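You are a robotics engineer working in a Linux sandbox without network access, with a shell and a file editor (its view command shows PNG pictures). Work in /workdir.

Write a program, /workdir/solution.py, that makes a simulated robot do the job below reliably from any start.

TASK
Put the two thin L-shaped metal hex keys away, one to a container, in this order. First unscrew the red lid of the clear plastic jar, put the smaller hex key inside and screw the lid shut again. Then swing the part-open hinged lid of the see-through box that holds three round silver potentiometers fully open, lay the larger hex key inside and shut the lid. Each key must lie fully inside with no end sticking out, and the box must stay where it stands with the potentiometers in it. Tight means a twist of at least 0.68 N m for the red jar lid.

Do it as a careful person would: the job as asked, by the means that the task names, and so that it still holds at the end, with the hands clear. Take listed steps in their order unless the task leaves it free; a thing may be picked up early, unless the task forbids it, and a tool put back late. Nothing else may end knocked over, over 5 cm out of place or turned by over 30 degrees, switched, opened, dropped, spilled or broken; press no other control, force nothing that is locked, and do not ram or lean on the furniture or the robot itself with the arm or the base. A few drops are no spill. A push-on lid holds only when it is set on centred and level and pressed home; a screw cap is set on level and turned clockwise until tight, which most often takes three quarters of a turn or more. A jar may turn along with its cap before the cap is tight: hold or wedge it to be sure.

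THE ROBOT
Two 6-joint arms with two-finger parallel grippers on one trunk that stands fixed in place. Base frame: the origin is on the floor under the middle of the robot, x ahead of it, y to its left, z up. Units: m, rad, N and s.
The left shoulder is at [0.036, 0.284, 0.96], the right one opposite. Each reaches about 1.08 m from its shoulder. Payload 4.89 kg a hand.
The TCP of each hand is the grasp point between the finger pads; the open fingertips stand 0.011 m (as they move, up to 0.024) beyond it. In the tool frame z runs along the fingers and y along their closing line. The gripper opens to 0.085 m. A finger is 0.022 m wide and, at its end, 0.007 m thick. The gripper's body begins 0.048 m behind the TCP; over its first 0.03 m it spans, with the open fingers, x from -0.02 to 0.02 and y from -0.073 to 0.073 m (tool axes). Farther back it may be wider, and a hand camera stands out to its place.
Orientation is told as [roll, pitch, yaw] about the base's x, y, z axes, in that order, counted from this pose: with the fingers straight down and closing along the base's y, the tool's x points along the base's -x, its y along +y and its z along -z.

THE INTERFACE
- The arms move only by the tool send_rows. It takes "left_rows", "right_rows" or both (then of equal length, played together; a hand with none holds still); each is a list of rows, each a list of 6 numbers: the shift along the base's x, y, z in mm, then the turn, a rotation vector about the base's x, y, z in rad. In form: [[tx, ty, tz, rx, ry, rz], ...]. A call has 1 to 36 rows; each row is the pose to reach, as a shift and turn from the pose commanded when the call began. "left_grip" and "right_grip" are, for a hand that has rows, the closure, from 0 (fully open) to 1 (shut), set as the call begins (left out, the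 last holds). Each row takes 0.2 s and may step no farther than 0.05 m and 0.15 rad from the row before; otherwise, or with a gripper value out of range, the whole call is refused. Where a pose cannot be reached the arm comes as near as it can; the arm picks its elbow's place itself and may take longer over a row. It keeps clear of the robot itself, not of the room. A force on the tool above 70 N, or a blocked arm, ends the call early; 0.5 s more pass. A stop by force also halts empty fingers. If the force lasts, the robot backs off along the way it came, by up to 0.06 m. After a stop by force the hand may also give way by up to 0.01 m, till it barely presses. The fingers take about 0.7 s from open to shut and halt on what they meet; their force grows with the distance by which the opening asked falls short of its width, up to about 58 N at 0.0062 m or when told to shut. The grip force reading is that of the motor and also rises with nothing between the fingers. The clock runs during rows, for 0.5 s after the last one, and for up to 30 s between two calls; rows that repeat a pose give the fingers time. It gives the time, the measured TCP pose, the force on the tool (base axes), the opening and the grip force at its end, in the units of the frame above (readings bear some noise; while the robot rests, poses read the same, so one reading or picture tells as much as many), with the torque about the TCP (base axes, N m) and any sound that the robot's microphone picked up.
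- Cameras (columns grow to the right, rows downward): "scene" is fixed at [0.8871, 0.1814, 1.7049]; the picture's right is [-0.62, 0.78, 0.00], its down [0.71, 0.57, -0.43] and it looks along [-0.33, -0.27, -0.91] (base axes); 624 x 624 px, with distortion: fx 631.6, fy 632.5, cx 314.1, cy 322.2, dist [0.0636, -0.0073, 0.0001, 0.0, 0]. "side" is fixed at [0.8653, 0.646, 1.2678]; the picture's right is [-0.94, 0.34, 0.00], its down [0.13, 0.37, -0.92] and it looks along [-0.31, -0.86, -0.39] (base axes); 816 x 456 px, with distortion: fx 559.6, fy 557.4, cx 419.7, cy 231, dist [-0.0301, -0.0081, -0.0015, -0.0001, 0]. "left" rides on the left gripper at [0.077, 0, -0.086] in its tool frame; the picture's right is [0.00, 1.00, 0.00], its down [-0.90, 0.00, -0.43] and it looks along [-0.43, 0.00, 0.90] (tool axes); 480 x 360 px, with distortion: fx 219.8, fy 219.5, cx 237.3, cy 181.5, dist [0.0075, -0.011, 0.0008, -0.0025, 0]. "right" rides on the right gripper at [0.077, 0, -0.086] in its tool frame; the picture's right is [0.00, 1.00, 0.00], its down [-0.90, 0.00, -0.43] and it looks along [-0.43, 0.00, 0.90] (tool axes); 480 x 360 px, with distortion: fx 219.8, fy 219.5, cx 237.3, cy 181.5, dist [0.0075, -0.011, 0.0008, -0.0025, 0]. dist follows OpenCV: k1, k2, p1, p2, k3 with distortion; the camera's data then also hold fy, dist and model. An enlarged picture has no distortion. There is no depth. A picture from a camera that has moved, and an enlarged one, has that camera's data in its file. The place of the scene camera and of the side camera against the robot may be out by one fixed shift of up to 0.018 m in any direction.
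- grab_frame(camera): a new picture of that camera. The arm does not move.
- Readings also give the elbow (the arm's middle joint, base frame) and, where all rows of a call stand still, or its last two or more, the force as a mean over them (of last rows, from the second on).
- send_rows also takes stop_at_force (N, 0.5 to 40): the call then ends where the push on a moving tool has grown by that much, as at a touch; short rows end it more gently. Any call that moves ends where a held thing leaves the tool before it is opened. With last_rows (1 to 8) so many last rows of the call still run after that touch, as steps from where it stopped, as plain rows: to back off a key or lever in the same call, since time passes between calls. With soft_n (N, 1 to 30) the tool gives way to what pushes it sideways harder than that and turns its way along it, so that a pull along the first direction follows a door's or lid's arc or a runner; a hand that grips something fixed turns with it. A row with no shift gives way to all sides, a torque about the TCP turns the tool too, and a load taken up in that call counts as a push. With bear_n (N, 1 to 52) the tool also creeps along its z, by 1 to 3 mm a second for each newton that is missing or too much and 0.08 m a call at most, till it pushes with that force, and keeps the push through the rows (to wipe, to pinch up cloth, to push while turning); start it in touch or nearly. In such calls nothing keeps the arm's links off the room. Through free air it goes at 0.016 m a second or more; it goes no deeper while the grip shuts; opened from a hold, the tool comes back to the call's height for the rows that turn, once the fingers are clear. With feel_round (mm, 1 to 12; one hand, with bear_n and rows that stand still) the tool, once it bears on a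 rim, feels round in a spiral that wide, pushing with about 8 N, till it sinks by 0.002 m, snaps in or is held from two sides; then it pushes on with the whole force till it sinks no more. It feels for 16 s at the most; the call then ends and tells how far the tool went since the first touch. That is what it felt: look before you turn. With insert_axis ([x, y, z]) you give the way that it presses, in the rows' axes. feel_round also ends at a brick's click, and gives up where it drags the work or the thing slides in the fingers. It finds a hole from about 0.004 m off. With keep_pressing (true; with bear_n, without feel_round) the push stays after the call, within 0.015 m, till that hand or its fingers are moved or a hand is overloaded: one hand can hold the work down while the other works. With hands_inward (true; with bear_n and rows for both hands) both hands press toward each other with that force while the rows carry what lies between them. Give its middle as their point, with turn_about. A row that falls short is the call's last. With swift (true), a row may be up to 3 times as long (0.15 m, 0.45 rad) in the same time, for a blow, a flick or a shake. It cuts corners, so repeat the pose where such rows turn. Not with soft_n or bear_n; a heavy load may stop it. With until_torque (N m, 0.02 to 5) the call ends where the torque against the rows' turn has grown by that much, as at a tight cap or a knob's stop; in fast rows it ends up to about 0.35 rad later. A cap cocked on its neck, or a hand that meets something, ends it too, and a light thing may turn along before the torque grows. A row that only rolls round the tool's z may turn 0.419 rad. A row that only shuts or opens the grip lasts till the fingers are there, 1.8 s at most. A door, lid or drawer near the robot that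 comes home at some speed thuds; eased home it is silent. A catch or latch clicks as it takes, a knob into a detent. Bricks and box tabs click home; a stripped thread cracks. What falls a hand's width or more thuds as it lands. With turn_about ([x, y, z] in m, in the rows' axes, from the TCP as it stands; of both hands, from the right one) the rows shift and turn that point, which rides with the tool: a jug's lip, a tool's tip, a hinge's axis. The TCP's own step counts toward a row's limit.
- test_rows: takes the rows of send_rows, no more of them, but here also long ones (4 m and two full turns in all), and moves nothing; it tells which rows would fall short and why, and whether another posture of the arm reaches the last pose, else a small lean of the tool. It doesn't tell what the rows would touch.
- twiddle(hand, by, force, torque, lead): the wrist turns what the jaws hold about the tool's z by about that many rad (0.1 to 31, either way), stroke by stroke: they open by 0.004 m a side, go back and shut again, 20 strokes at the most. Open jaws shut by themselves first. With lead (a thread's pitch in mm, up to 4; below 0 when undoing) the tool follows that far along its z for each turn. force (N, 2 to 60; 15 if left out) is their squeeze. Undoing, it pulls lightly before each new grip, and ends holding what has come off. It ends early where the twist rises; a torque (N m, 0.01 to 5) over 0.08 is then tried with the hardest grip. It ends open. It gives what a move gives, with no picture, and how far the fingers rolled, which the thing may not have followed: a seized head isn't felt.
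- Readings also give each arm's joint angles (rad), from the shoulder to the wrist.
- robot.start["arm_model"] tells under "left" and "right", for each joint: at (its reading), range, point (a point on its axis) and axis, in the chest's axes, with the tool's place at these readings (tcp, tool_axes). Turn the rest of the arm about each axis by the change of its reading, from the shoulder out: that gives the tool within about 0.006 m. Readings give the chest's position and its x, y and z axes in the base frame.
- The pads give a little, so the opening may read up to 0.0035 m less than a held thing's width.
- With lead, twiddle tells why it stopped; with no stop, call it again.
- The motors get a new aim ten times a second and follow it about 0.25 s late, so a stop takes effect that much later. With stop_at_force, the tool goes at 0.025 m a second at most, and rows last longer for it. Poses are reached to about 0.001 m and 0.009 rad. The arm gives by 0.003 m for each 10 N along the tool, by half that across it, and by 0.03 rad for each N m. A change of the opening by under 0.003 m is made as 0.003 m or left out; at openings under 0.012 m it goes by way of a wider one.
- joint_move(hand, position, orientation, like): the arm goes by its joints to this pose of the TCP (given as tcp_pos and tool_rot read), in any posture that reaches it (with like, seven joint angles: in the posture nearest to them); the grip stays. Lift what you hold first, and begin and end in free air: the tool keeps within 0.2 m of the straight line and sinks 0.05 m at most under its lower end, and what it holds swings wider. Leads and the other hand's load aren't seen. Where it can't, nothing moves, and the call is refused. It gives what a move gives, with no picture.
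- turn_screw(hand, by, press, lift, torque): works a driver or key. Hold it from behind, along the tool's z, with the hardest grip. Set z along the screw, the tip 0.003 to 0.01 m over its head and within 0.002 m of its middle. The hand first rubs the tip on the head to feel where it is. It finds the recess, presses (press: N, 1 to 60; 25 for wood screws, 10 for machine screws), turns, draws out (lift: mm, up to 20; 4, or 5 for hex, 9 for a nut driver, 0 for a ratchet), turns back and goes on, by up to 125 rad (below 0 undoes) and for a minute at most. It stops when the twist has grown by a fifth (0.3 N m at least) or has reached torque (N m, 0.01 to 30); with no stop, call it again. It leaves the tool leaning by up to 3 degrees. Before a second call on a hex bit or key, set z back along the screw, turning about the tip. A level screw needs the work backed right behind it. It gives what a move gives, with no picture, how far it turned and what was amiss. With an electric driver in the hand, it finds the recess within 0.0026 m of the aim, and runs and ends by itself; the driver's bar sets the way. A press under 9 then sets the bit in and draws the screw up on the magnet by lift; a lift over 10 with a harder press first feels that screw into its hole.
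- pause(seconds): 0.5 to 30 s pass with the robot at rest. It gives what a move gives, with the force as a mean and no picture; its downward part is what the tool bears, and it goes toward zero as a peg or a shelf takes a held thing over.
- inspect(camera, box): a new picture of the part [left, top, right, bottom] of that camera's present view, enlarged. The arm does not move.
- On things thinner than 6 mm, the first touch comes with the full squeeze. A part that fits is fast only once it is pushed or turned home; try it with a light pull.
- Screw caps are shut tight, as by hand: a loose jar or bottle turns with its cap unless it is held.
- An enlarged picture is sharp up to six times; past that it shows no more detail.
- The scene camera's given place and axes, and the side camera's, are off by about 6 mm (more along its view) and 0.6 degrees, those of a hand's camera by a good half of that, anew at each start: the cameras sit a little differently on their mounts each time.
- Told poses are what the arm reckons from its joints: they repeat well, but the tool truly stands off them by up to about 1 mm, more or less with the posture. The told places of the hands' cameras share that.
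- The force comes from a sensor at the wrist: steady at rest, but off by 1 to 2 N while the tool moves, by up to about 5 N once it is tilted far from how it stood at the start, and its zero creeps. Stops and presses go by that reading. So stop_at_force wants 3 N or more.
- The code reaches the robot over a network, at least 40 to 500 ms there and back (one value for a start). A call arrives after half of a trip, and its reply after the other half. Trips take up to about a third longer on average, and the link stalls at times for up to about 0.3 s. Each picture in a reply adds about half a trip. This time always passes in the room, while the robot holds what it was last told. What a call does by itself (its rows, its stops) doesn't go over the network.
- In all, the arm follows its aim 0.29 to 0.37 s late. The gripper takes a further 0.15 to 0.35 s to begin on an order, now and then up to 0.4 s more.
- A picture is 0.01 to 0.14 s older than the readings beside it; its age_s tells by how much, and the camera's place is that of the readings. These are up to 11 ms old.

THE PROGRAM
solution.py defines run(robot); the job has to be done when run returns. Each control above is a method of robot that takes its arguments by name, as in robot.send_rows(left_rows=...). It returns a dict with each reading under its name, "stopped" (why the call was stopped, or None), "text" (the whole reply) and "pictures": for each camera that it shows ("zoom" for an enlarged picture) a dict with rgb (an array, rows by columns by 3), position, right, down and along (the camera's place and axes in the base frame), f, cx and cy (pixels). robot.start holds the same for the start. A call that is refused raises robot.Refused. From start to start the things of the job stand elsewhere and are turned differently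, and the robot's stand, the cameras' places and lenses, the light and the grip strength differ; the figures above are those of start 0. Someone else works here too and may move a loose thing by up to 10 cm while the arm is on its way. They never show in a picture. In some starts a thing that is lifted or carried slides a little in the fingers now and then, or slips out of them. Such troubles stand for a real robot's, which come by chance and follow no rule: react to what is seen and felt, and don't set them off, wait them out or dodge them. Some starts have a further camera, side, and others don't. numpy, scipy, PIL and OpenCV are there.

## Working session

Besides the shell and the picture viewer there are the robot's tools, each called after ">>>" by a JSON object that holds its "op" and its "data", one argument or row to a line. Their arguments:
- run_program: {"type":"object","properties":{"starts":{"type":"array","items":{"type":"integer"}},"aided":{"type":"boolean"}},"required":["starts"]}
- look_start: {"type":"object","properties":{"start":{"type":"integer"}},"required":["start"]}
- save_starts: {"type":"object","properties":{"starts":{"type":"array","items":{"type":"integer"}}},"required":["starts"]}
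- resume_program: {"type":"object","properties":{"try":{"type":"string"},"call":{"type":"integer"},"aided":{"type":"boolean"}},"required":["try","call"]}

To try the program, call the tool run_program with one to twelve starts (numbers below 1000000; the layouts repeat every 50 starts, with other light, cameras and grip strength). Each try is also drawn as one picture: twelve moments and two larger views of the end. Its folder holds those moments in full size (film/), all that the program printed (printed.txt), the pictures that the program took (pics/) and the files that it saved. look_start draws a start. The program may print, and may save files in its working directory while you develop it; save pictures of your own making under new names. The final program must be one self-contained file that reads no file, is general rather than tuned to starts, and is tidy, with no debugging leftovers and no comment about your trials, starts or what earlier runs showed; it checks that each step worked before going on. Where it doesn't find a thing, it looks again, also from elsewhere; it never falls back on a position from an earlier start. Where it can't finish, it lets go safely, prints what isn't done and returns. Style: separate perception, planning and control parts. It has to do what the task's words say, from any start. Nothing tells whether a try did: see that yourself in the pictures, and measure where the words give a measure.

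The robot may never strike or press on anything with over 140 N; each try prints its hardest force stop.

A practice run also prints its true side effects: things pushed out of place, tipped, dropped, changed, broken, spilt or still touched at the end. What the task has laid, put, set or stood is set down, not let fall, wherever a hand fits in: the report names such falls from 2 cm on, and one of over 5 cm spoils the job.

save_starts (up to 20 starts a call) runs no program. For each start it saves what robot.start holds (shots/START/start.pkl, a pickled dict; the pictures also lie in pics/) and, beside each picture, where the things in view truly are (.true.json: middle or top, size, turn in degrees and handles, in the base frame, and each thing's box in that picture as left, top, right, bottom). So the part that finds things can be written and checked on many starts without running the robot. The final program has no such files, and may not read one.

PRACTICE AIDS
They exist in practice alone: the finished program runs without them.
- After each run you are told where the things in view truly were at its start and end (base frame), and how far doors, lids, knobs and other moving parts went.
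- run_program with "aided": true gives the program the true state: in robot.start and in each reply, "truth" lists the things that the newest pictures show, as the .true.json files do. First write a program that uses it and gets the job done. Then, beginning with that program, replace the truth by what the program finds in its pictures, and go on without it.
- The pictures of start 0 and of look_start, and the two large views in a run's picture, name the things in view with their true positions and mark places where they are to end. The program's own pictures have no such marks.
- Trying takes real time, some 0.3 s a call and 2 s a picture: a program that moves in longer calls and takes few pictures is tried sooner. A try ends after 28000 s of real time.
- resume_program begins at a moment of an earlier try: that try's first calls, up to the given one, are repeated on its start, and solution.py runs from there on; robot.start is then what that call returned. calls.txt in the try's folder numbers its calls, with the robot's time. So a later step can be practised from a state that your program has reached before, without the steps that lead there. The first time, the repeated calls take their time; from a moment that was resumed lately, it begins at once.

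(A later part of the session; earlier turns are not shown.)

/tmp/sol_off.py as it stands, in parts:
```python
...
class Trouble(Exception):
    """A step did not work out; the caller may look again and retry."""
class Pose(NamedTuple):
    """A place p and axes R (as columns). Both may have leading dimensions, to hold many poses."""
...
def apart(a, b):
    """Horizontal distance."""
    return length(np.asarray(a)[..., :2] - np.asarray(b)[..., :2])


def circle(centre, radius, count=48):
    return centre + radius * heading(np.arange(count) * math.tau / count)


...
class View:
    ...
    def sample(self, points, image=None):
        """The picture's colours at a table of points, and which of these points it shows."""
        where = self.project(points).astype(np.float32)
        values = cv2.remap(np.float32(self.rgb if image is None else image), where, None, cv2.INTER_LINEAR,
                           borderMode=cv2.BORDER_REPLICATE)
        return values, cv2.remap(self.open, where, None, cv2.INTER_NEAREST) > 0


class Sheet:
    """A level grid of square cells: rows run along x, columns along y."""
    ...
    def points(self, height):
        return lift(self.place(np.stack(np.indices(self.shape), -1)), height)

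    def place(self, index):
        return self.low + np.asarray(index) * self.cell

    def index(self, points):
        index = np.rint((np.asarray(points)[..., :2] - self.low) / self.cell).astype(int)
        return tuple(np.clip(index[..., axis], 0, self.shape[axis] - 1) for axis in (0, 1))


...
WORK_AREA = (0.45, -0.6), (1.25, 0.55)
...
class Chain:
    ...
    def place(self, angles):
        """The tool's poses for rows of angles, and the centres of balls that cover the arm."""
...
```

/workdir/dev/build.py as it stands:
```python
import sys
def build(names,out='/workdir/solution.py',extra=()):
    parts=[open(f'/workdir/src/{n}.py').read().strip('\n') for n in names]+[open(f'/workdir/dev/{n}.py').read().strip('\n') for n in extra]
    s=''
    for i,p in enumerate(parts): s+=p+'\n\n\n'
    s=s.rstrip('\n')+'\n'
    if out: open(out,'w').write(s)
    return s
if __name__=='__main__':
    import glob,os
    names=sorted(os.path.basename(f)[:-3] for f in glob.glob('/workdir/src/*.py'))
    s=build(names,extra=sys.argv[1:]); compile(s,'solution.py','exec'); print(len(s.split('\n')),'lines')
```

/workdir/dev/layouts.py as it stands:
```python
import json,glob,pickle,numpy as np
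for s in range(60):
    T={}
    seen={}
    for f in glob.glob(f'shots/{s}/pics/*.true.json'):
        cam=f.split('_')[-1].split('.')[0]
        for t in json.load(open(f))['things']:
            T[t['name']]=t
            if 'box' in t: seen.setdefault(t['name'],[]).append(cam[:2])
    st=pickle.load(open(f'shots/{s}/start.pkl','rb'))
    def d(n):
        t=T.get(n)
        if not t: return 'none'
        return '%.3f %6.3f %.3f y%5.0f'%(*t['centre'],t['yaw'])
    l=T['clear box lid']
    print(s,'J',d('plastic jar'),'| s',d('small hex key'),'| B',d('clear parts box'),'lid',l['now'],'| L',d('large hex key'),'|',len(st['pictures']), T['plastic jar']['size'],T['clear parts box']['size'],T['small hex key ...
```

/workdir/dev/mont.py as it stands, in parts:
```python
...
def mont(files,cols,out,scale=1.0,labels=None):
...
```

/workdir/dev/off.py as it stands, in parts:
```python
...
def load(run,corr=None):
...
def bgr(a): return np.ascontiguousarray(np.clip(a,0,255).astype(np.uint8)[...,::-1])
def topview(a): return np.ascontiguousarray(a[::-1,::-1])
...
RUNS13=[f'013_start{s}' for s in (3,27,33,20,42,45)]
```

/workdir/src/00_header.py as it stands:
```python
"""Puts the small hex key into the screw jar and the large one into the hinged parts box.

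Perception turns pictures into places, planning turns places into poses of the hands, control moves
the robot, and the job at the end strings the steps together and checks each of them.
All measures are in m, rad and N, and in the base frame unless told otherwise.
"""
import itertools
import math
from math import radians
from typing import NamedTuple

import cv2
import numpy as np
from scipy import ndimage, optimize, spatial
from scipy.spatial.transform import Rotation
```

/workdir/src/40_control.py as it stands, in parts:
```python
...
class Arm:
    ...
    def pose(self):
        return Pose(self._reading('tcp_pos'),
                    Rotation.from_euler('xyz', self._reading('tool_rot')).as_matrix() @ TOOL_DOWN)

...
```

```bash
cd /workdir && python dev/layouts.py | head -50 | cut -c1-140; cat dev/mont.py; ls runs
```

```text
0 J 0.820 -0.170 0.903 y  -90 | s 0.792 -0.084 0.862 y  159 | B 0.820  0.030 0.878 y  -90 lid 49.7 | L 0.741  0.186 0.862 y  -84 | 4 [0.08, 
1 J 0.870 -0.220 0.903 y  -90 | s 0.760 -0.247 0.862 y  -34 | B 0.870 -0.020 0.878 y  -90 lid 49.7 | L 0.745 -0.002 0.862 y   77 | 4 [0.08, 
2 J 0.820 -0.170 0.903 y  -90 | s 0.715 -0.249 0.862 y  178 | B 0.820  0.030 0.878 y  -90 lid 49.7 | L 0.691 -0.086 0.862 y    3 | 4 [0.08, 
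3 J 0.820 -0.170 0.903 y  -90 | s 0.910 -0.075 0.862 y  101 | B 0.820  0.030 0.878 y  -90 lid 49.7 | L 0.689  0.030 0.862 y   92 | 4 [0.08, 
4 J 0.770 -0.220 0.903 y  -90 | s 0.777  0.095 0.862 y   19 | B 0.770 -0.020 0.878 y  -90 lid 49.7 | L 0.768  0.174 0.862 y   73 | 4 [0.08, 
5 J 0.820 -0.120 0.903 y  -90 | s 0.709  0.093 0.862 y -179 | B 0.820  0.080 0.878 y  -90 lid 49.7 | L 0.851 -0.028 0.862 y   30 | 4 [0.08, 
6 J 0.770 -0.170 0.903 y  -90 | s 0.857 -0.126 0.862 y   22 | B 0.770  0.030 0.878 y  -90 lid 49.7 | L 0.715  0.134 0.862 y  -18 | 4 [0.08, 
7 J 0.820 -0.220 0.903 y  -90 | s 0.699 -0.290 0.862 y   22 | B 0.820 -0.020 0.878 y  -90 lid 49.7 | L 0.683  0.041 0.862 y  151 | 4 [0.08, 
8 J 0.820 -0.220 0.903 y  -90 | s 0.768 -0.347 0.862 y  -31 | B 0.820 -0.020 0.878 y  -90 lid 49.7 | L 0.895  0.082 0.862 y    7 | 4 [0.08, 
9 J 0.820 -0.170 0.903 y  -90 | s 0.755 -0.269 0.862 y  -82 | B 0.820  0.030 0.878 y  -90 lid 49.7 | L 0.869  0.201 0.862 y   52 | 4 [0.08, 
10 J 0.870 -0.170 0.903 y  -90 | s 0.951 -0.012 0.862 y -152 | B 0.870  0.030 0.878 y  -90 lid 49.7 | L 0.943  0.167 0.862 y  -28 | 4 [0.08,
11 J 0.770 -0.220 0.903 y  -90 | s 0.649 -0.104 0.862 y  -69 | B 0.770 -0.020 0.878 y  -90 lid 49.7 | L 0.628  0.145 0.862 y   41 | 4 [0.08,
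12 J 0.770 -0.170 0.903 y  -90 | s 0.741 -0.304 0.862 y   79 | B 0.770  0.030 0.878 y  -90 lid 49.7 | L 0.796  0.235 0.862 y  -27 | 4 [0.08,
13 J 0.870 -0.170 0.903 y  -90 | s 0.792 -0.047 0.862 y  -81 | B 0.870  0.030 0.878 y  -90 lid 49.7 | L 0.775  0.211 0.862 y  -22 | 4 [0.08,
14 J 0.870 -0.220 0.903 y  -90 | s 0.764 -0.016 0.862 y  125 | B 0.870 -0.020 0.878 y  -90 lid 49.7 | L 0.742 -0.086 0.862 y   41 | 4 [0.08,
15 J 0.820 -0.120 0.903 y  -90 | s 0.894  0.079 0.862 y   38 | B 0.820  0.080 0.878 y  -90 lid 49.7 | L 0.734  0.243 0.862 y    5 | 4 [0.08,
16 J 0.820 -0.170 0.903 y  -90 | s 0.866 -0.095 0.862 y  175 | B 0.820  0.030 0.878 y  -90 lid 49.7 | L 0.692  0.212 0.862 y  135 | 4 [0.08,
17 J 0.820 -0.170 0.903 y  -90 | s 0.923 -0.140 0.862 y  105 | B 0.820  0.030 0.878 y  -90 lid 49.7 | L 0.823  0.233 0.862 y   83 | 4 [0.08,
18 J 0.820 -0.170 0.903 y  -90 | s 0.708 -0.038 0.862 y -147 | B 0.820  0.030 0.878 y  -90 lid 49.7 | L 0.750  0.207 0.862 y  110 | 4 [0.08,
19 J 0.770 -0.170 0.903 y  -90 | s 0.691 -0.053 0.862 y   27 | B 0.770  0.030 0.878 y  -90 lid 49.7 | L 0.838  0.229 0.862 y  145 | 4 [0.08,
20 J 0.770 -0.170 0.903 y  -90 | s 0.776 -0.078 0.862 y  103 | B 0.770  0.030 0.878 y  -90 lid 49.7 | L 0.654  0.012 0.862 y   -6 | 4 [0.08,
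21 J 0.820 -0.220 0.903 y  -90 | s 0.732 -0.285 0.862 y -105 | B 0.820 -0.020 0.878 y  -90 lid 49.7 | L 0.729 -0.022 0.862 y -106 | 4 [0.08,
22 J 0.870 -0.170 0.903 y  -90 | s 0.935  0.108 0.862 y   13 | B 0.870  0.030 0.878 y  -90 lid 49.7 | L 0.887  0.175 0.862 y -138 | 4 [0.08,
23 J 0.870 -0.120 0.903 y  -90 | s 0.759 -0.117 0.862 y  138 | B 0.870  0.080 0.878 y  -90 lid 49.7 | L 0.850  0.248 0.862 y -166 | 4 [0.08,
24 J 0.870 -0.170 0.903 y  -90 | s 0.742 -0.216 0.862 y   89 | B 0.870  0.030 0.878 y  -90 lid 49.7 | L 0.734  0.061 0.862 y  113 | 4 [0.08,
25 J 0.770 -0.220 0.903 y  -90 | s 0.799 -0.304 0.862 y  -51 | B 0.770 -0.020 0.878 y  -90 lid 49.7 | L 0.721  0.153 0.862 y  -25 | 4 [0.08,
26 J 0.770 -0.120 0.903 y  -90 | s 0.871 -0.070 0.862 y  -25 | B 0.770  0.080 0.878 y  -90 lid 49.7 | L 0.849  0.169 0.862 y  168 | 4 [0.08,
27 J 0.820 -0.120 0.903 y  -90 | s 0.898  0.052 0.862 y  156 | B 0.820  0.080 0.878 y  -90 lid 49.7 | L 0.723  0.209 0.862 y  141 | 4 [0.08,
28 J 0.870 -0.170 0.903 y  -90 | s 0.734 -0.221 0.862 y -124 | B 0.870  0.030 0.878 y  -90 lid 49.7 | L 0.851  0.221 0.862 y   61 | 4 [0.08,
29 J 0.820 -0.220 0.903 y  -90 | s 0.691 -0.064 0.862 y -142 | B 0.820 -0.020 0.878 y  -90 lid 49.7 | L 0.800  0.118 0.862 y   69 | 4 [0.08,
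30 J 0.820 -0.170 0.903 y  -90 | s 0.673  0.045 0.862 y  -63 | B 0.820  0.030 0.878 y  -90 lid 49.7 | L 0.764  0.140 0.862 y  -76 | 4 [0.08,
31 J 0.820 -0.170 0.903 y  -90 | s 0.710 -0.048 0.862 y -145 | B 0.820  0.030 0.878 y  -90 lid 49.7 | L 0.725  0.025 0.862 y   37 | 4 [0.08,
32 J 0.770 -0.170 0.903 y  -90 | s 0.761 -0.070 0.862 y  111 | B 0.770  0.030 0.878 y  -90 lid 49.7 | L 0.628  0.191 0.862 y  -95 | 4 [0.08,
33 J 0.820 -0.170 0.903 y  -90 | s 0.913 -0.121 0.862 y  -52 | B 0.820  0.030 0.878 y  -90 lid 49.7 | L 0.857  0.158 0.862 y -170 | 4 [0.08,
34 J 0.820 -0.120 0.903 y  -90 | s 0.813 -0.212 0.862 y  -61 | B 0.820  0.080 0.878 y  -90 lid 49.7 | L 0.675  0.151 0.862 y  108 | 4 [0.08,
35 J 0.820 -0.170 0.903 y  -90 | s 0.920 -0.089 0.862 y   81 | B 0.820  0.030 0.878 y  -90 lid 49.7 | L 0.827  0.177 0.862 y  -23 | 4 [0.08,
36 J 0.770 -0.170 0.903 y  -90 | s 0.854 -0.043 0.862 y    0 | B 0.770  0.030 0.878 y  -90 lid 49.7 | L 0.679 -0.030 0.862 y -127 | 4 [0.08,
37 J 0.820 -0.170 0.903 y  -90 | s 0.898 -0.069 0.862 y   50 | B 0.820  0.030 0.878 y  -90 lid 49.7 | L 0.847  0.220 0.862 y -165 | 4 [0.08,
38 J 0.820 -0.220 0.903 y  -90 | s 0.683  0.005 0.862 y  -24 | B 0.820 -0.020 0.878 y  -90 lid 49.7 | L 0.688 -0.072 0.862 y   95 | 4 [0.08,
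39 J 0.820 -0.170 0.903 y  -90 | s 0.838  0.127 0.862 y -158 | B 0.820  0.030 0.878 y  -90 lid 49.7 | L 0.678 -0.026 0.862 y  179 | 4 [0.08,
40 J 0.820 -0.170 0.903 y  -90 | s 0.729 -0.230 0.862 y  -44 | B 0.820  0.030 0.878 y  -90 lid 49.7 | L 0.859  0.190 0.862 y  -36 | 4 [0.08,
41 J 0.820 -0.170 0.903 y  -90 | s 0.730  0.114 0.862 y   53 | B 0.820  0.030 0.878 y  -90 lid 49.7 | L 0.827  0.150 0.862 y  117 | 4 [0.08,
42 J 0.870 -0.120 0.903 y  -90 | s 0.795  0.056 0.862 y  -25 | B 0.870  0.080 0.878 y  -90 lid 49.7 | L 0.757  0.237 0.862 y -144 | 4 [0.08,
43 J 0.770 -0.120 0.903 y  -90 | s 0.634  0.042 0.862 y -100 | B 0.770  0.080 0.878 y  -90 lid 49.7 | L 0.662 -0.011 0.862 y   87 | 4 [0.08,
44 J 0.770 -0.220 0.903 y  -90 | s 0.635 -0.012 0.862 y -168 | B 0.770 -0.020 0.878 y  -90 lid 49.7 | L 0.750  0.124 0.862 y  -52 | 4 [0.08,
45 J 0.770 -0.220 0.903 y  -90 | s 0.849 -0.060 0.862 y   56 | B 0.770 -0.020 0.878 y  -90 lid 49.7 | L 0.671  0.150 0.862 y -144 | 4 [0.08,
46 J 0.820 -0.220 0.903 y  -90 | s 0.812 -0.337 0.862 y  -73 | B 0.820 -0.020 0.878 y  -90 lid 49.7 | L 0.825  0.099 0.862 y  -69 | 4 [0.08,
47 J 0.820 -0.170 0.903 y  -90 | s 0.806  0.142 0.862 y -150 | B 0.820  0.030 0.878 y  -90 lid 49.7 | L 0.883  0.141 0.862 y  117 | 4 [0.08,
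48 J 0.820 -0.170 0.903 y  -90 | s 0.899 -0.152 0.862 y  -12 | B 0.820  0.030 0.878 y  -90 lid 49.7 | L 0.803  0.135 0.862 y  -82 | 4 [0.08,
49 J 0.770 -0.170 0.903 y  -90 | s 0.778 -0.276 0.862 y  -84 | B 0.770  0.030 0.878 y  -90 lid 49.7 | L 0.645  0.088 0.862 y   -5 | 4 [0.08,
import sys,cv2,numpy as np
def mont(files,cols,out,scale=1.0,labels=None):
    ims=[cv2.imread(f) if isinstance(f,str) else f for f in files]
    ims=[cv2.resize(i,None,fx=scale,fy=scale,interpolation=cv2.INTER_AREA if scale<1 else cv2.INTER_CUBIC) for i in ims]
    h=max(i.shape[0] for i in ims); w=max(i.shape[1] for i in ims)
    rows=(len(ims)+cols-1)//cols
    M=np.zeros((rows*h,cols*w,3),np.uint8)
    for k,i in enumerate(ims):
        r,c=divmod(k,cols); M[r*h:r*h+i.shape[0],c*w:c*w+i.shape[1]]=i
        if labels: cv2.putText(M,str(labels[k]),(c*w+4,r*h+16),cv2.FONT_HERSHEY_SIMPLEX,0.55,(0,255,255),2)
    cv2.imwrite(out,M)
if __name__=='__main__':
    fs=sys.argv[4:]
    mont(fs,int(sys.argv[2]),sys.argv[1],float(sys.argv[3]),[f.split('/')[-1][:-4] for f in fs])
004_start0
005_start0
006_start0
007_start0
008_start0
009_start0
010_start0
011_start8
012_start10
012_start11
012_start15
012_start17
012_start22
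012_start25
012_start26
012_start36
012_start43
012_start47
012_start48
012_start8
013_start20
013_start27
013_start3
013_start33
013_start42
013_start45
```

View /workdir/start0/pics/000_scene.png

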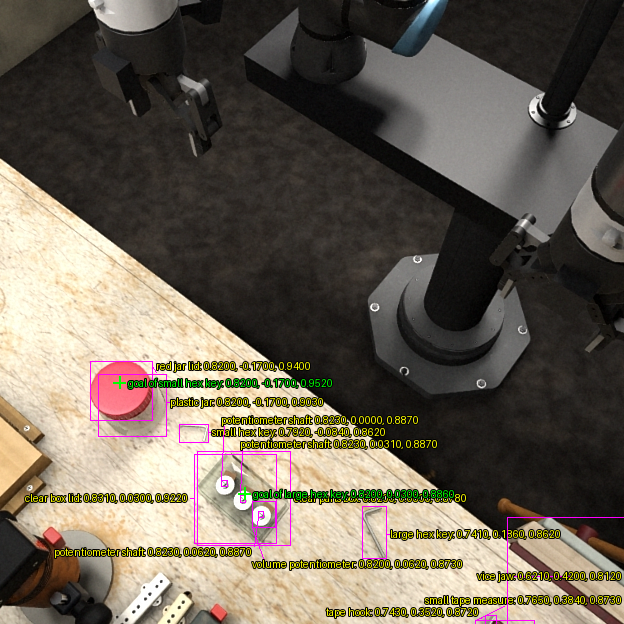

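```bash
cd /workdir && cat > /tmp/a.py <<'EOF'
exec(open('/workdir/dev/off.py').read())
cal=pickle.load(open('/tmp/cal.pkl','rb'))
print(cal.keys())
run='013_start27'
corr={c:Pose(*v) for c,v in cal[run][0].items()}
V=load(run,corr)
print([(v.tag,v.camera) for v in V])
S=[v for v in V if v.tag=='survey']
mont([bgr(v.rgb) for v in S],3,'/tmp/m.png',0.9)
EOF
python /tmp/a.py
```

```text
dict_keys(['012_start8', '012_start10', '012_start22', '012_start26', '012_start43', '012_start47', '012_start15', '012_start48', '012_start36', '012_start11', '012_start17', '012_start25', '013_start3', '013_start27', '013_start33', '013_start20', '013_start42', '013_start45'])
[('start', 'scene'), ('start', 'right'), ('start', 'left'), ('start', 'side'), ('scene', 'scene'), ('tile', 'scene'), ('tile', 'scene'), ('tile', 'scene'), ('tile', 'scene'), ('tile', 'scene'), ('tile', 'scene'), ('scenebox', 'scene'), ('survey', 'left'), ('survey', 'left'), ('survey', 'left'), ('survey', 'left'), ('survey', 'left'), ('small hex key', 'left'), ('large hex key', 'left'), ('clear parts box', 'left'), ('boxside', 'left'), ('survey', 'right'), ('survey', 'right'), ('survey', 'right'), ('survey', 'right')]
```

View /tmp/m.png

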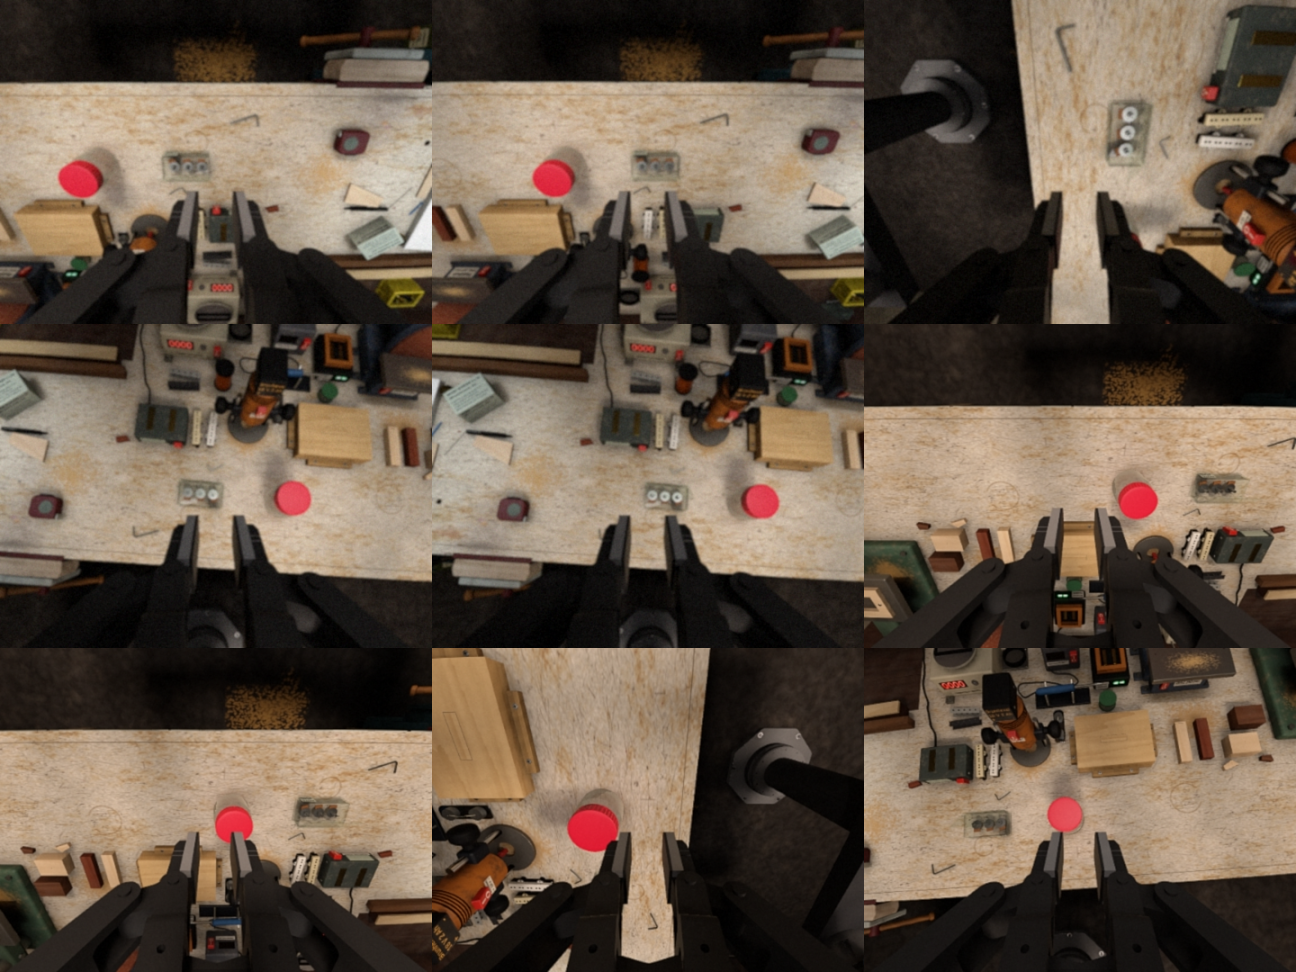

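```bash
cd /workdir && cat > /tmp/a.py <<'EOF'
exec(open('/workdir/dev/off.py').read())
cal=pickle.load(open('/tmp/cal.pkl','rb'))
def stereo_points(pair,bench):
    first,second=sorted(pair,key=lambda v:v.pose.p[1])
    sheet=Sheet((0.45,-0.95),(1.55,0.85),0.002)
    (a,sa),(b,sb)=(v.sample(sheet.points(bench),cv2.GaussianBlur(np.float32(v.rgb),(0,0),0.6)) for v in (first,second))
    def enc(a,s): return np.uint8(np.clip(16*np.sqrt(a),0,255))*s[...,None]
    m=cv2.StereoSGBM_create(minDisparity=-6,numDisparities=48,blockSize=5,P1=8*3*25,P2=32*3*25,disp12MaxDiff=1,uniquenessRatio=10,speckleWindowSize=60,speckleRange=1,mode=cv2.STEREO_SGBM_MODE_HH)
    d=m.compute(enc(a,sa),enc(b,sb))/16
    both=cv2.erode(np.uint8(sa),np.ones((7,7)))>0
    r,c=np.indices(d.shape); sb=cv2.erode(np.uint8(sb),np.ones((7,7)))>0
    ok=(d>-6)&both&sb[r,np.clip(np.rint(c-d).astype(int),0,d.shape[1]-1)]
    base=second.pose.p[1]-first.pose.p[1]
    share=d*sheet.cell/(base+d*sheet.cell)
    P=sheet.points(bench); P=P+(first.pose.p-P)*share[...,None]
    return P,ok,a
ims=[]
for run in ('013_start27','013_start3'):
    corr={c:Pose(*v) for c,v in cal[run][0].items()}; H=cal[run][1]
    V=load(run,corr); S=[v for v in V if v.tag=='survey']
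    for pair in (S[0:2],S[3:5],S[5:7]):
        t=time.time(); P,ok,a=stereo_points(pair,H); print(time.time()-t,pair[0].pose.p,pair[1].pose.p)
        h=np.clip((P[...,2]-H+0.02)/0.14,0,1); im=cv2.applyColorMap(np.uint8(255*h),cv2.COLORMAP_TURBO); im[~ok]=0
        ims.append(topview(im))
        if pair[0] is S[3]: ims.append(topview(bgr(a)))
mont(ims,2,'/tmp/m.png',0.7)
EOF
python /tmp/a.py
```

```text
0.33092212677001953 [0.6238 0.1394 1.2775] [0.6257 0.0591 1.2777]
0.3163163661956787 [0.7562 0.0672 1.3563] [0.7566 0.1473 1.3577]
0.2525784969329834 [ 0.6257 -0.2399  1.2839] [ 0.6261 -0.1601  1.2823]
0.25203728675842285 [0.6248 0.1455 1.2843] [0.6254 0.0658 1.2846]
0.2251906394958496 [0.7533 0.061  1.3628] [0.7527 0.141  1.3624]
0.23773908615112305 [ 0.6277 -0.2381  1.2864] [ 0.6269 -0.1571  1.2867]
```

View /tmp/m.png

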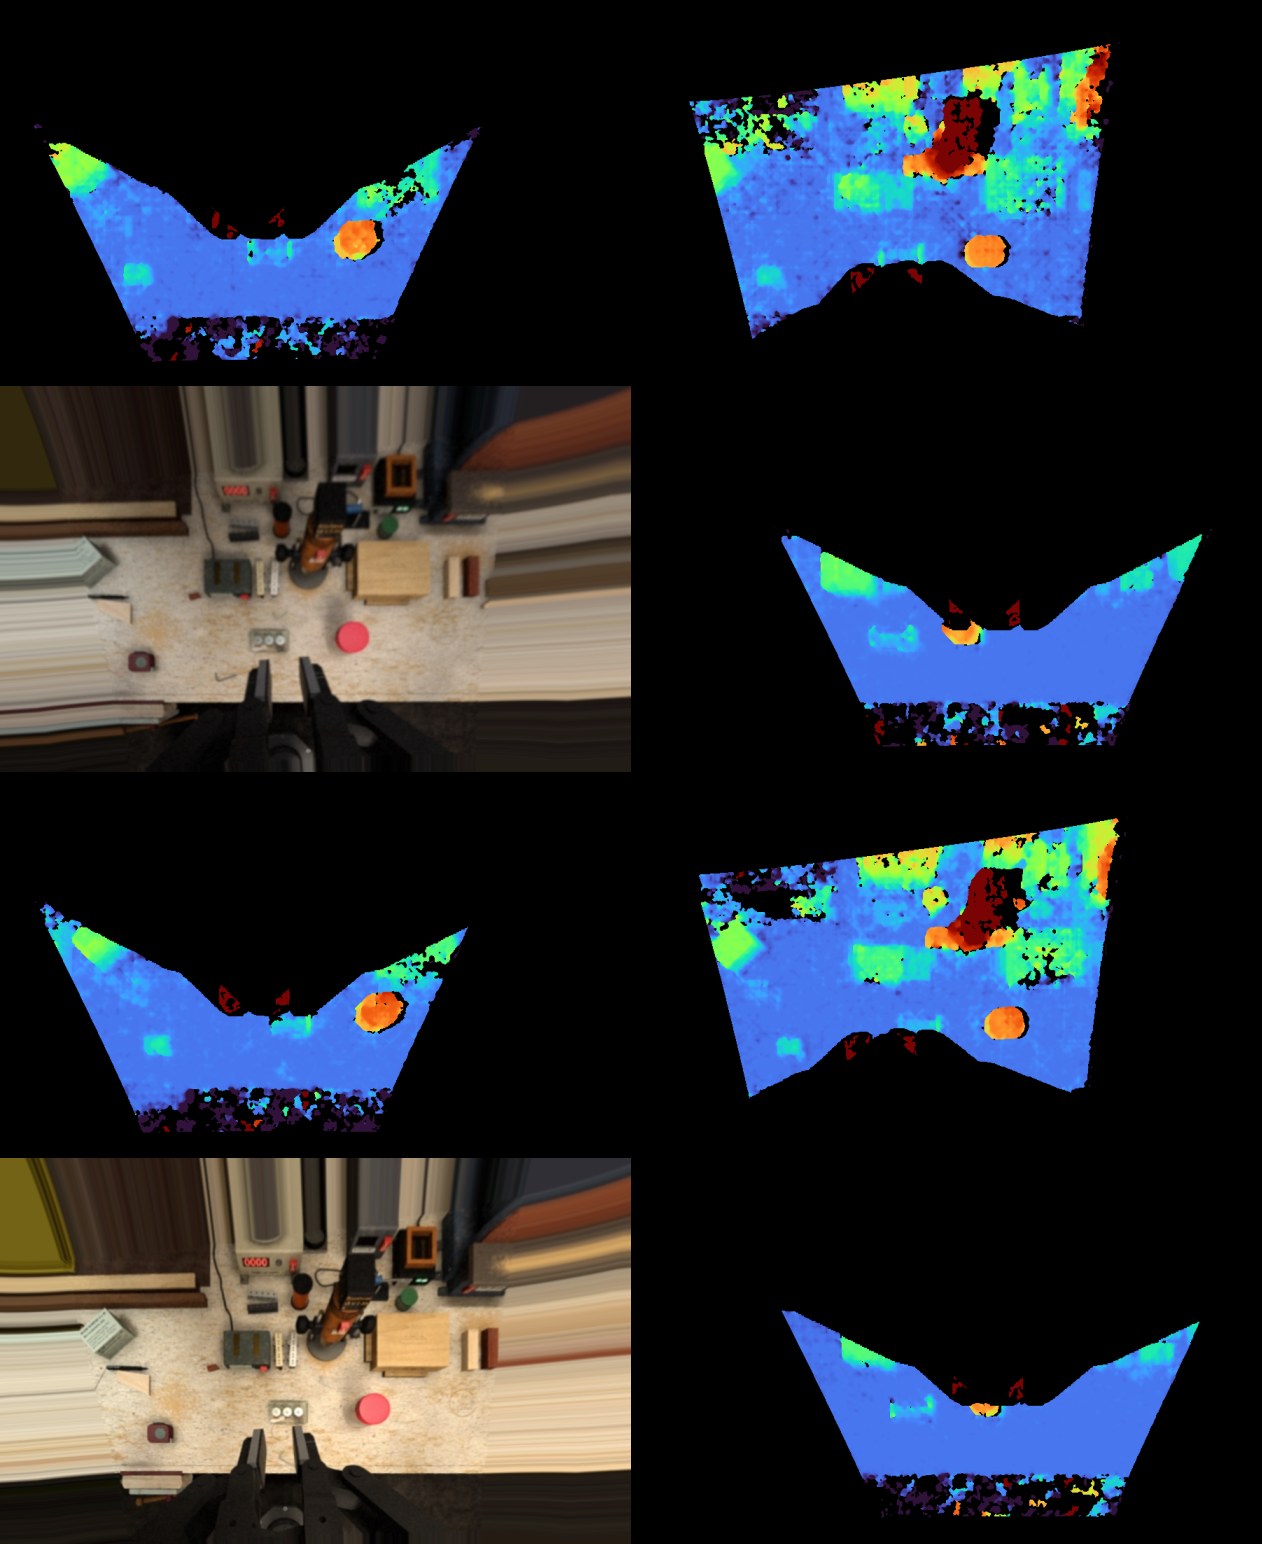

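```bash
cd /workdir && cat > /tmp/b.py <<'EOF'
import pickle,glob,numpy as np
for f in sorted(glob.glob('/workdir/runs/*/log.pkl')):
    log=pickle.load(open(f,'rb')); last={}
    for e in log:
        for n,t in e['truth'].items():
            c=np.array(t['centre'])
            if n in last and np.linalg.norm(c-last[n][0])>0.003: print(f.split('/')[-2],e['call'],e['tag'],n,last[n][0].round(3),c.round(3),last[n][1],t.get('yaw'))
            last[n]=(c,t.get('yaw'))
print(log[-1]['truth'].keys())
print(log[-1]['truth']['clear box lid']); print(log[-1]['truth']['small hex key'])
EOF
python /tmp/b.py | grep -v "^00[4-9]\|^010" | cut -c1-400; ls runs/013_start27
```

```text
calls.txt
dbg.txt
film
film.png
log.pkl
pics
printed.txt
solution.pyTraceback (most recent call last):
  File "/tmp/b.py", line 3, in <module>
    log=pickle.load(open(f,'rb')); last={}
EOFError: Ran out of input
```

```bash
cd /workdir && sed -i 's/for f in sorted(glob.glob(.*/for f in sorted(glob.glob("\/workdir\/runs\/01[23]*\/log.pkl")):/' /tmp/b.py && python /tmp/b.py | cut -c1-600; cat runs/013_start27/printed.txt | head; du -sh runs; df -h /workdir | tail -1
```

```text
012_start10 34 survey beige wood [ 1.06  -0.276  0.891] [ 1.092 -0.48   0.869] None None
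012_start10 41 small hex key beige wood [ 1.092 -0.48   0.869] [ 1.06  -0.292  0.891] None None
012_start15 36 survey beige wood [ 1.01  -0.226  0.891] [ 1.042 -0.43   0.869] None None
012_start15 37 survey beige wood [ 1.042 -0.43   0.869] [ 1.01  -0.242  0.891] None None
012_start17 37 survey beige wood [ 1.01  -0.276  0.891] [ 1.042 -0.48   0.869] None None
012_start17 38 survey beige wood [ 1.042 -0.48   0.869] [ 1.01  -0.276  0.891] None None
012_start17 41 survey beige wood [ 1.01  -0.276  0.891] [ 1.01  -0.308  0.891] None None
012_start22 40 survey beige wood [ 1.06  -0.276  0.891] [ 1.06  -0.292  0.891] None None
012_start25 34 survey beige wood [ 0.96  -0.326  0.891] [ 0.96  -0.374  0.891] None None
012_start25 36 small hex key beige wood [ 0.96  -0.374  0.891] [ 0.96  -0.326  0.891] None None
012_start26 33 survey beige wood [ 0.96  -0.226  0.891] [ 0.992 -0.43   0.869] None None
012_start26 35 survey beige wood [ 0.992 -0.43   0.869] [ 0.96  -0.274  0.891] None None
012_start26 36 survey beige wood [ 0.96  -0.274  0.891] [ 0.96  -0.226  0.891] None None
012_start26 38 survey beige wood [ 0.96  -0.226  0.891] [ 0.96  -0.242  0.891] None None
012_start36 31 survey beige wood [ 0.96  -0.276  0.891] [ 0.992 -0.48   0.869] None None
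012_start36 33 survey beige wood [ 0.992 -0.48   0.869] [ 0.96  -0.292  0.891] None None
012_start43 33 survey beige wood [ 0.96  -0.242  0.891] [ 0.992 -0.43   0.869] None None
012_start43 35 survey beige wood [ 0.992 -0.43   0.869] [ 0.96  -0.274  0.891] None None
012_start43 40 large hex key beige wood [ 0.96  -0.274  0.891] [ 0.96  -0.242  0.891] None None
012_start47 41 survey beige wood [ 1.01  -0.276  0.891] [ 1.01  -0.292  0.891] None None
012_start48 35 survey beige wood [ 1.01  -0.276  0.891] [ 1.042 -0.48   0.869] None None
012_start48 39 survey beige wood [ 1.042 -0.48   0.869] [ 1.01  -0.324  0.891] None None
012_start48 41 small hex key beige wood [ 1.01  -0.324  0.891] [ 1.01  -0.308  0.891] None None
012_start8 34 survey beige wood [ 1.01  -0.326  0.891] [ 1.01  -0.374  0.891] None None
012_start8 36 small hex key beige wood [ 1.01  -0.374  0.891] [ 1.01  -0.342  0.891] None None
dict_keys(['plastic jar', 'small hex key', 'clear box lid', 'large hex key', 'clear parts box', 'red jar lid', 'tape hook', 'long clamp handle', 'long clamp head', 'long clamp jaw', 'vice jaw', 'long bar clamp', 'oak routing template', 'bass guitar body', 'small tape measure', 'tester switch', 'mahogany chip', 'coil tester', 'router battery', 'router switch', 'router motor', 'beige wood', 'router bit'])
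{'name': 'clear box lid', 'centre': [0.781, -0.02, 0.922], 'handles': [[0.758, -0.02, 0.949]], 'moves': 'turns', 'axis': [0.0, 1.0, 0.0], 'pivot': [0.801, -0.02, 0.897], 'now': 49.7, 'shut_open': [0.0, 120.0]}
{'name': 'small hex key', 'centre': [0.849, -0.06, 0.862], 'size': [0.035, 0.04, 0.004], 'yaw': 56.0, 'tilt': 0, 'foot_top_z': [0.86, 0.864]}
Traceback (most recent call last):
  File "solution.py", line 699, in run
    try: collect(robot)
         ~~~~~~~^^^^^^^
  File "solution.py", line 723, in collect
    go(a,Pose(np.array([x,y,z]),hand_axes(sg*radians(yaw),radians(lean),0)))
709M	runs
/dev/vda        252G  2.4G   79G   3% /
```

```bash
cd /workdir && cat > src/22_ground.py <<'EOF'
def disc(radius):
    reach = math.ceil(radius)
    return np.uint8(np.hypot(*np.ogrid[-reach:reach + 1, -reach:reach + 1]) <= radius + 0.3)


def stereo_points(pair, height):
    """Surface points out of two views taken side by side along y, by their parallax against the bench."""
    first, second = sorted(pair, key=lambda view: view.pose.p[1])
    sheet = Sheet(np.array(WORK_AREA[0]) - (0, 0.35), np.array(WORK_AREA[1]) + 0.3, 0.002)
    plane, pictures, masks = sheet.points(height), [], []
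    for view in (first, second):
        colours, shown = view.sample(plane, cv2.GaussianBlur(np.float32(view.rgb), (0, 0), 0.6))
        shown = cv2.morphologyEx(np.uint8(shown), cv2.MORPH_OPEN, disc(20))
        pictures.append(np.uint8(15.9 * np.sqrt(colours)) * shown[..., None])
        masks.append(cv2.erode(shown, disc(4)) > 0)
    matcher = cv2.StereoSGBM_create(minDisparity=-6, numDisparities=48, blockSize=5, P1=600, P2=2400,
                                    disp12MaxDiff=1, uniquenessRatio=10, speckleWindowSize=60, speckleRange=1,
                                    mode=cv2.STEREO_SGBM_MODE_HH)
    parallax = cv2.medianBlur(matcher.compute(*pictures), 5) / 16 * sheet.cell
    partner = sheet.index(plane - parallax[..., None] * (0, 1, 0))
    valid = (parallax > -6 * sheet.cell) & masks[0] & masks[1][partner]
    share = parallax / (second.pose.p[1] - first.pose.p[1] + parallax)
    return (plane + (first.pose.p - plane) * share[..., None])[valid]


class Ground:
    """The bench: its height, where it is bare, and how high the things that are no part of the job stand on it."""

    def __init__(self, pairs, height):
        self.height, self.sheet = height, Sheet(*WORK_AREA, 0.004)
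        points = np.vstack([stereo_points(pair, height) for pair in pairs])
        points = points[((points[:, :2] > WORK_AREA[0]) & (points[:, :2] < WORK_AREA[1])).all(1)]
        level, above = np.zeros((2, *self.sheet.shape))
        np.add.at(level, self.sheet.index(points[abs(points[:, 2] - height) < 0.006]), 1)
        raised_points = points[points[:, 2] > height + 0.012]
        np.add.at(above, self.sheet.index(raised_points), 1)
        flat = cv2.morphologyEx(np.uint8(ndimage.uniform_filter(level - 3 * above, 3) > 1.5), cv2.MORPH_OPEN, disc(4))
        labels = ndimage.label(flat)[0]
        self.bare = labels == 1 + np.bincount(labels[labels > 0] - 1, minlength=1).argmax()
        if self.bare.sum() * self.sheet.cell ** 2 < 0.05:
            raise Trouble('no bench to be seen')
        outline = cv2.convexHull(cv2.findNonZero(np.uint8(self.bare)))
        self.extent = np.maximum.accumulate(cv2.fillConvexPoly(np.zeros_like(flat), outline, 1)) > 0
        self.tops = np.zeros(self.sheet.shape, np.float32)
        np.maximum.at(self.tops, self.sheet.index(raised_points), raised_points[:, 2])
        self.tops *= self.extent & (ndimage.uniform_filter(above, 3) > 1)
        self.tops = cv2.morphologyEx(self.tops, cv2.MORPH_CLOSE, disc(2))

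    def strike(self, centre, radius):
        """Takes a thing of the job off the map: it has a model of its own."""
        self.tops[apart(self.sheet.points(0), centre) < radius] = 0

    def clutter(self, margin):
        return cv2.dilate(self.tops, disc(margin / self.sheet.cell))
EOF
cat > /tmp/a.py <<'EOF'
exec(open('/workdir/dev/off.py').read())
cal=pickle.load(open('/tmp/cal.pkl','rb'))
ims=[]
for run in RUNS13:
    corr={c:Pose(*v) for c,v in cal[run][0].items()}; H=cal[run][1]
    V=load(run,corr); S=[v for v in V if v.tag=='survey']
    t=time.time(); g=Ground((S[0:2],S[3:5],S[5:7]),H); print(time.time()-t, g.tops.max())
    h=np.clip((g.tops-H)/0.24,0,1); im=cv2.applyColorMap(np.uint8(255*h),cv2.COLORMAP_TURBO); im[g.tops==0]=0; im[g.extent&(g.tops==0)]=70; im[g.bare&(g.tops==0)]=160
    T=V[-1].truth
    for n in ('small hex key','large hex key','plastic jar','clear parts box'):
        r,c=g.sheet.index(T[n]['centre']); cv2.circle(im,(int(c),int(r)),2,(0,0,255),-1)
    ims.append(topview(im))
mont(ims,2,'/tmp/m.png',2)
EOF
python /tmp/a.py
```

```text
1.0736620426177979 1.0836643
0.9767627716064453 1.0749638
0.9492154121398926 1.1061715
0.9943513870239258 1.071975
0.9418525695800781 1.1170368
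1.0118985176086426 1.0782529
```

View /tmp/m.png

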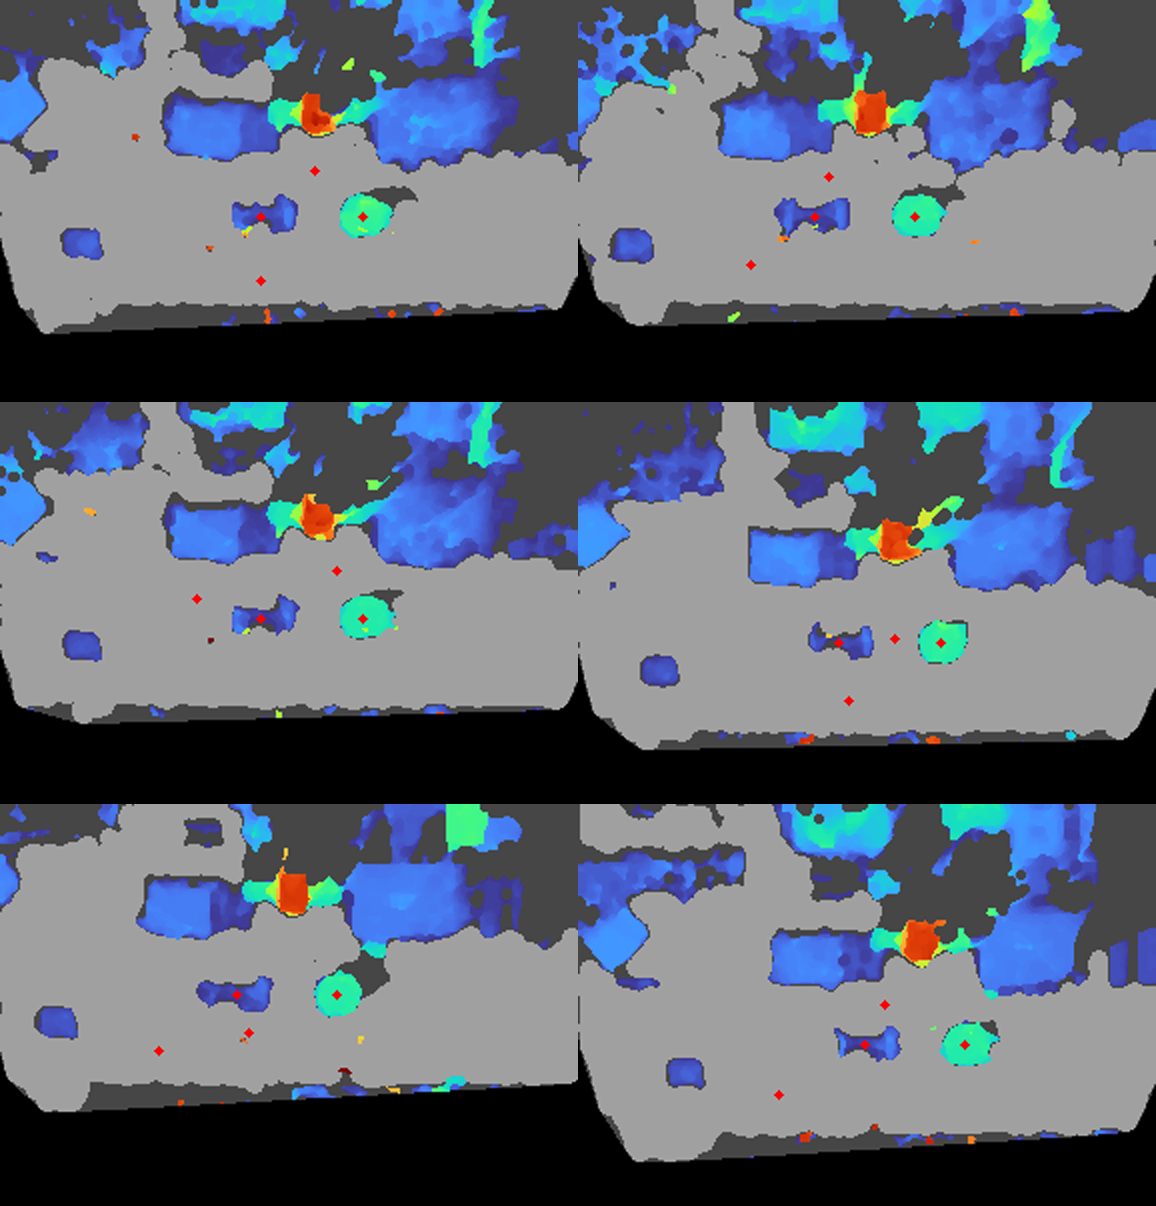

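```bash
cd /workdir && cat > src/22_ground.py <<'EOF'
def disc(radius):
    reach = math.ceil(radius)
    return np.uint8(np.hypot(*np.ogrid[-reach:reach + 1, -reach:reach + 1]) <= radius + 0.3)


class Stereo:
    """The surface that two views taken side by side along y show, by its parallax against the bench."""

    def __init__(self, pair, height):
        first, second = sorted(pair, key=lambda view: view.pose.p[1])
        self.eye, self.height = first.pose.p, height
        self.sheet = Sheet(np.array(WORK_AREA[0]) - (0, 0.35), np.array(WORK_AREA[1]) + 0.3, 0.002)
        self.plane, pictures, masks = self.sheet.points(height), [], []
        for view in (first, second):
            colours, shown = view.sample(self.plane, cv2.GaussianBlur(np.float32(view.rgb), (0, 0), 0.6))
            shown = cv2.morphologyEx(np.uint8(shown), cv2.MORPH_OPEN, disc(20))
            pictures.append(np.uint8(15.9 * np.sqrt(colours)) * shown[..., None])
            masks.append(cv2.erode(shown, disc(4)) > 0)
        matcher = cv2.StereoSGBM_create(minDisparity=-6, numDisparities=48, blockSize=5, P1=600, P2=2400,
                                        disp12MaxDiff=1, uniquenessRatio=10, speckleWindowSize=60, speckleRange=1,
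                                        mode=cv2.STEREO_SGBM_MODE_HH)
        parallax = cv2.medianBlur(matcher.compute(*pictures), 5) / 16 * self.sheet.cell
        partner = self.sheet.index(self.plane - parallax[..., None] * (0, 1, 0))
        self.valid = (parallax > -6 * self.sheet.cell) & masks[0] & masks[1][partner]
        share = parallax / (second.pose.p[1] - self.eye[1] + parallax)
        self.points = self.plane + (self.eye - self.plane) * share[..., None]

    def sees_through(self, points):
        """Which points hang in what this pair shows to be free air."""
        surface = cv2.dilate(np.where(self.valid, self.points[..., 2], np.inf), disc(3))
        behind = self.eye + (points - self.eye) * (self.height - self.eye[2]) / (points[:, 2:] - self.eye[2])
        return surface[self.sheet.index(behind)] < points[:, 2] - 0.025


class Ground:
    """The bench: its height, where it is bare, and how high the things that are no part of the job stand on it."""

    def __init__(self, pairs, height):
        self.height, self.sheet = height, Sheet(*WORK_AREA, 0.004)
        stereos = [Stereo(pair, height) for pair in pairs]
        points = np.vstack([stereo.points[stereo.valid] for stereo in stereos])
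        backdrop = np.vstack([stereo.plane[stereo.valid] for stereo in stereos])
        inside = ((points[:, :2] > WORK_AREA[0]) & (points[:, :2] < WORK_AREA[1])).all(1)
        level = self._density(points[inside & (abs(points[:, 2] - height) < 0.006)])
        patches = ndimage.label(cv2.morphologyEx(np.uint8(level > 1.5), cv2.MORPH_OPEN, disc(4)))[0]
        self.bare = patches == 1 + np.bincount(patches[patches > 0] - 1, minlength=1).argmax()
        if self.bare.sum() * self.sheet.cell ** 2 < 0.05:
            raise Trouble('no bench to be seen')
        front = self.sheet.place(np.column_stack([self.bare.argmax(0), range(self.sheet.shape[1])]))[self.bare.any(0)]
        self._front_edge = stats.siegelslopes(*front.T)
        points = points[inside & (points[:, 2] > height + 0.012) & (self.inset(backdrop) > 0.01)]
        points = points[~np.any([stereo.sees_through(points) for stereo in stereos], 0)]
        self.tops = np.zeros(self.sheet.shape, np.float32)
        np.maximum.at(self.tops, self.sheet.index(points), points[:, 2])
        self.tops = cv2.morphologyEx(self.tops * (self._density(points) > 1), cv2.MORPH_CLOSE, disc(2))
        self.strike(np.zeros(2), 0)

    def _density(self, points):
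        counts = np.zeros(self.sheet.shape)
        np.add.at(counts, self.sheet.index(points), 1)
        return ndimage.uniform_filter(counts, 3)

    def inset(self, points):
        """How far points lie behind the bench's front edge."""
        return points[..., 0] - np.polyval(self._front_edge, points[..., 1])

    def strike(self, centre, radius):
        """Takes a thing of the job off the map, as it has a model of its own, and with it all specks."""
        self.tops[apart(self.sheet.points(0), centre) < radius] = 0
        patches = ndimage.label(self.tops > 0)[0]
        self.tops[np.bincount(patches.ravel())[patches] < 25] = 0

    def clutter(self, margin):
        return cv2.dilate(self.tops, disc(margin / self.sheet.cell))
EOF
sed -i 's/from scipy import ndimage, optimize, spatial/from scipy import ndimage, optimize, spatial, stats/' src/00_header.py
sed -i 's/g.extent&/(g.inset(g.sheet.points(0))>0)\&/; s/print(time.time()-t, g.tops.max())/print(time.time()-t, g.tops.max(),g._front_edge,V[-1].truth["plastic jar"]["centre"][0]-0.16)/' /tmp/a.py && python /tmp/a.py
```

```text
1.0655927658081055 1.0836643 SiegelslopesResult(slope=np.float64(0.0), intercept=np.float64(0.642)) 0.6599999999999999
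1.0106244087219238 1.0749638 SiegelslopesResult(slope=np.float64(0.0), intercept=np.float64(0.646)) 0.6599999999999999
0.9061906337738037 1.0781394 SiegelslopesResult(slope=np.float64(-0.0), intercept=np.float64(0.642)) 0.6599999999999999
0.9235227108001709 1.0707451 SiegelslopesResult(slope=np.float64(-0.0), intercept=np.float64(0.5900000000000001)) 0.61
0.9620747566223145 1.0700339 SiegelslopesResult(slope=np.float64(0.0), intercept=np.float64(0.69)) 0.71
0.9959104061126709 1.069868 SiegelslopesResult(slope=np.float64(-0.014185110663983917), intercept=np.float64(0.5900000000000001)) 0.61
```

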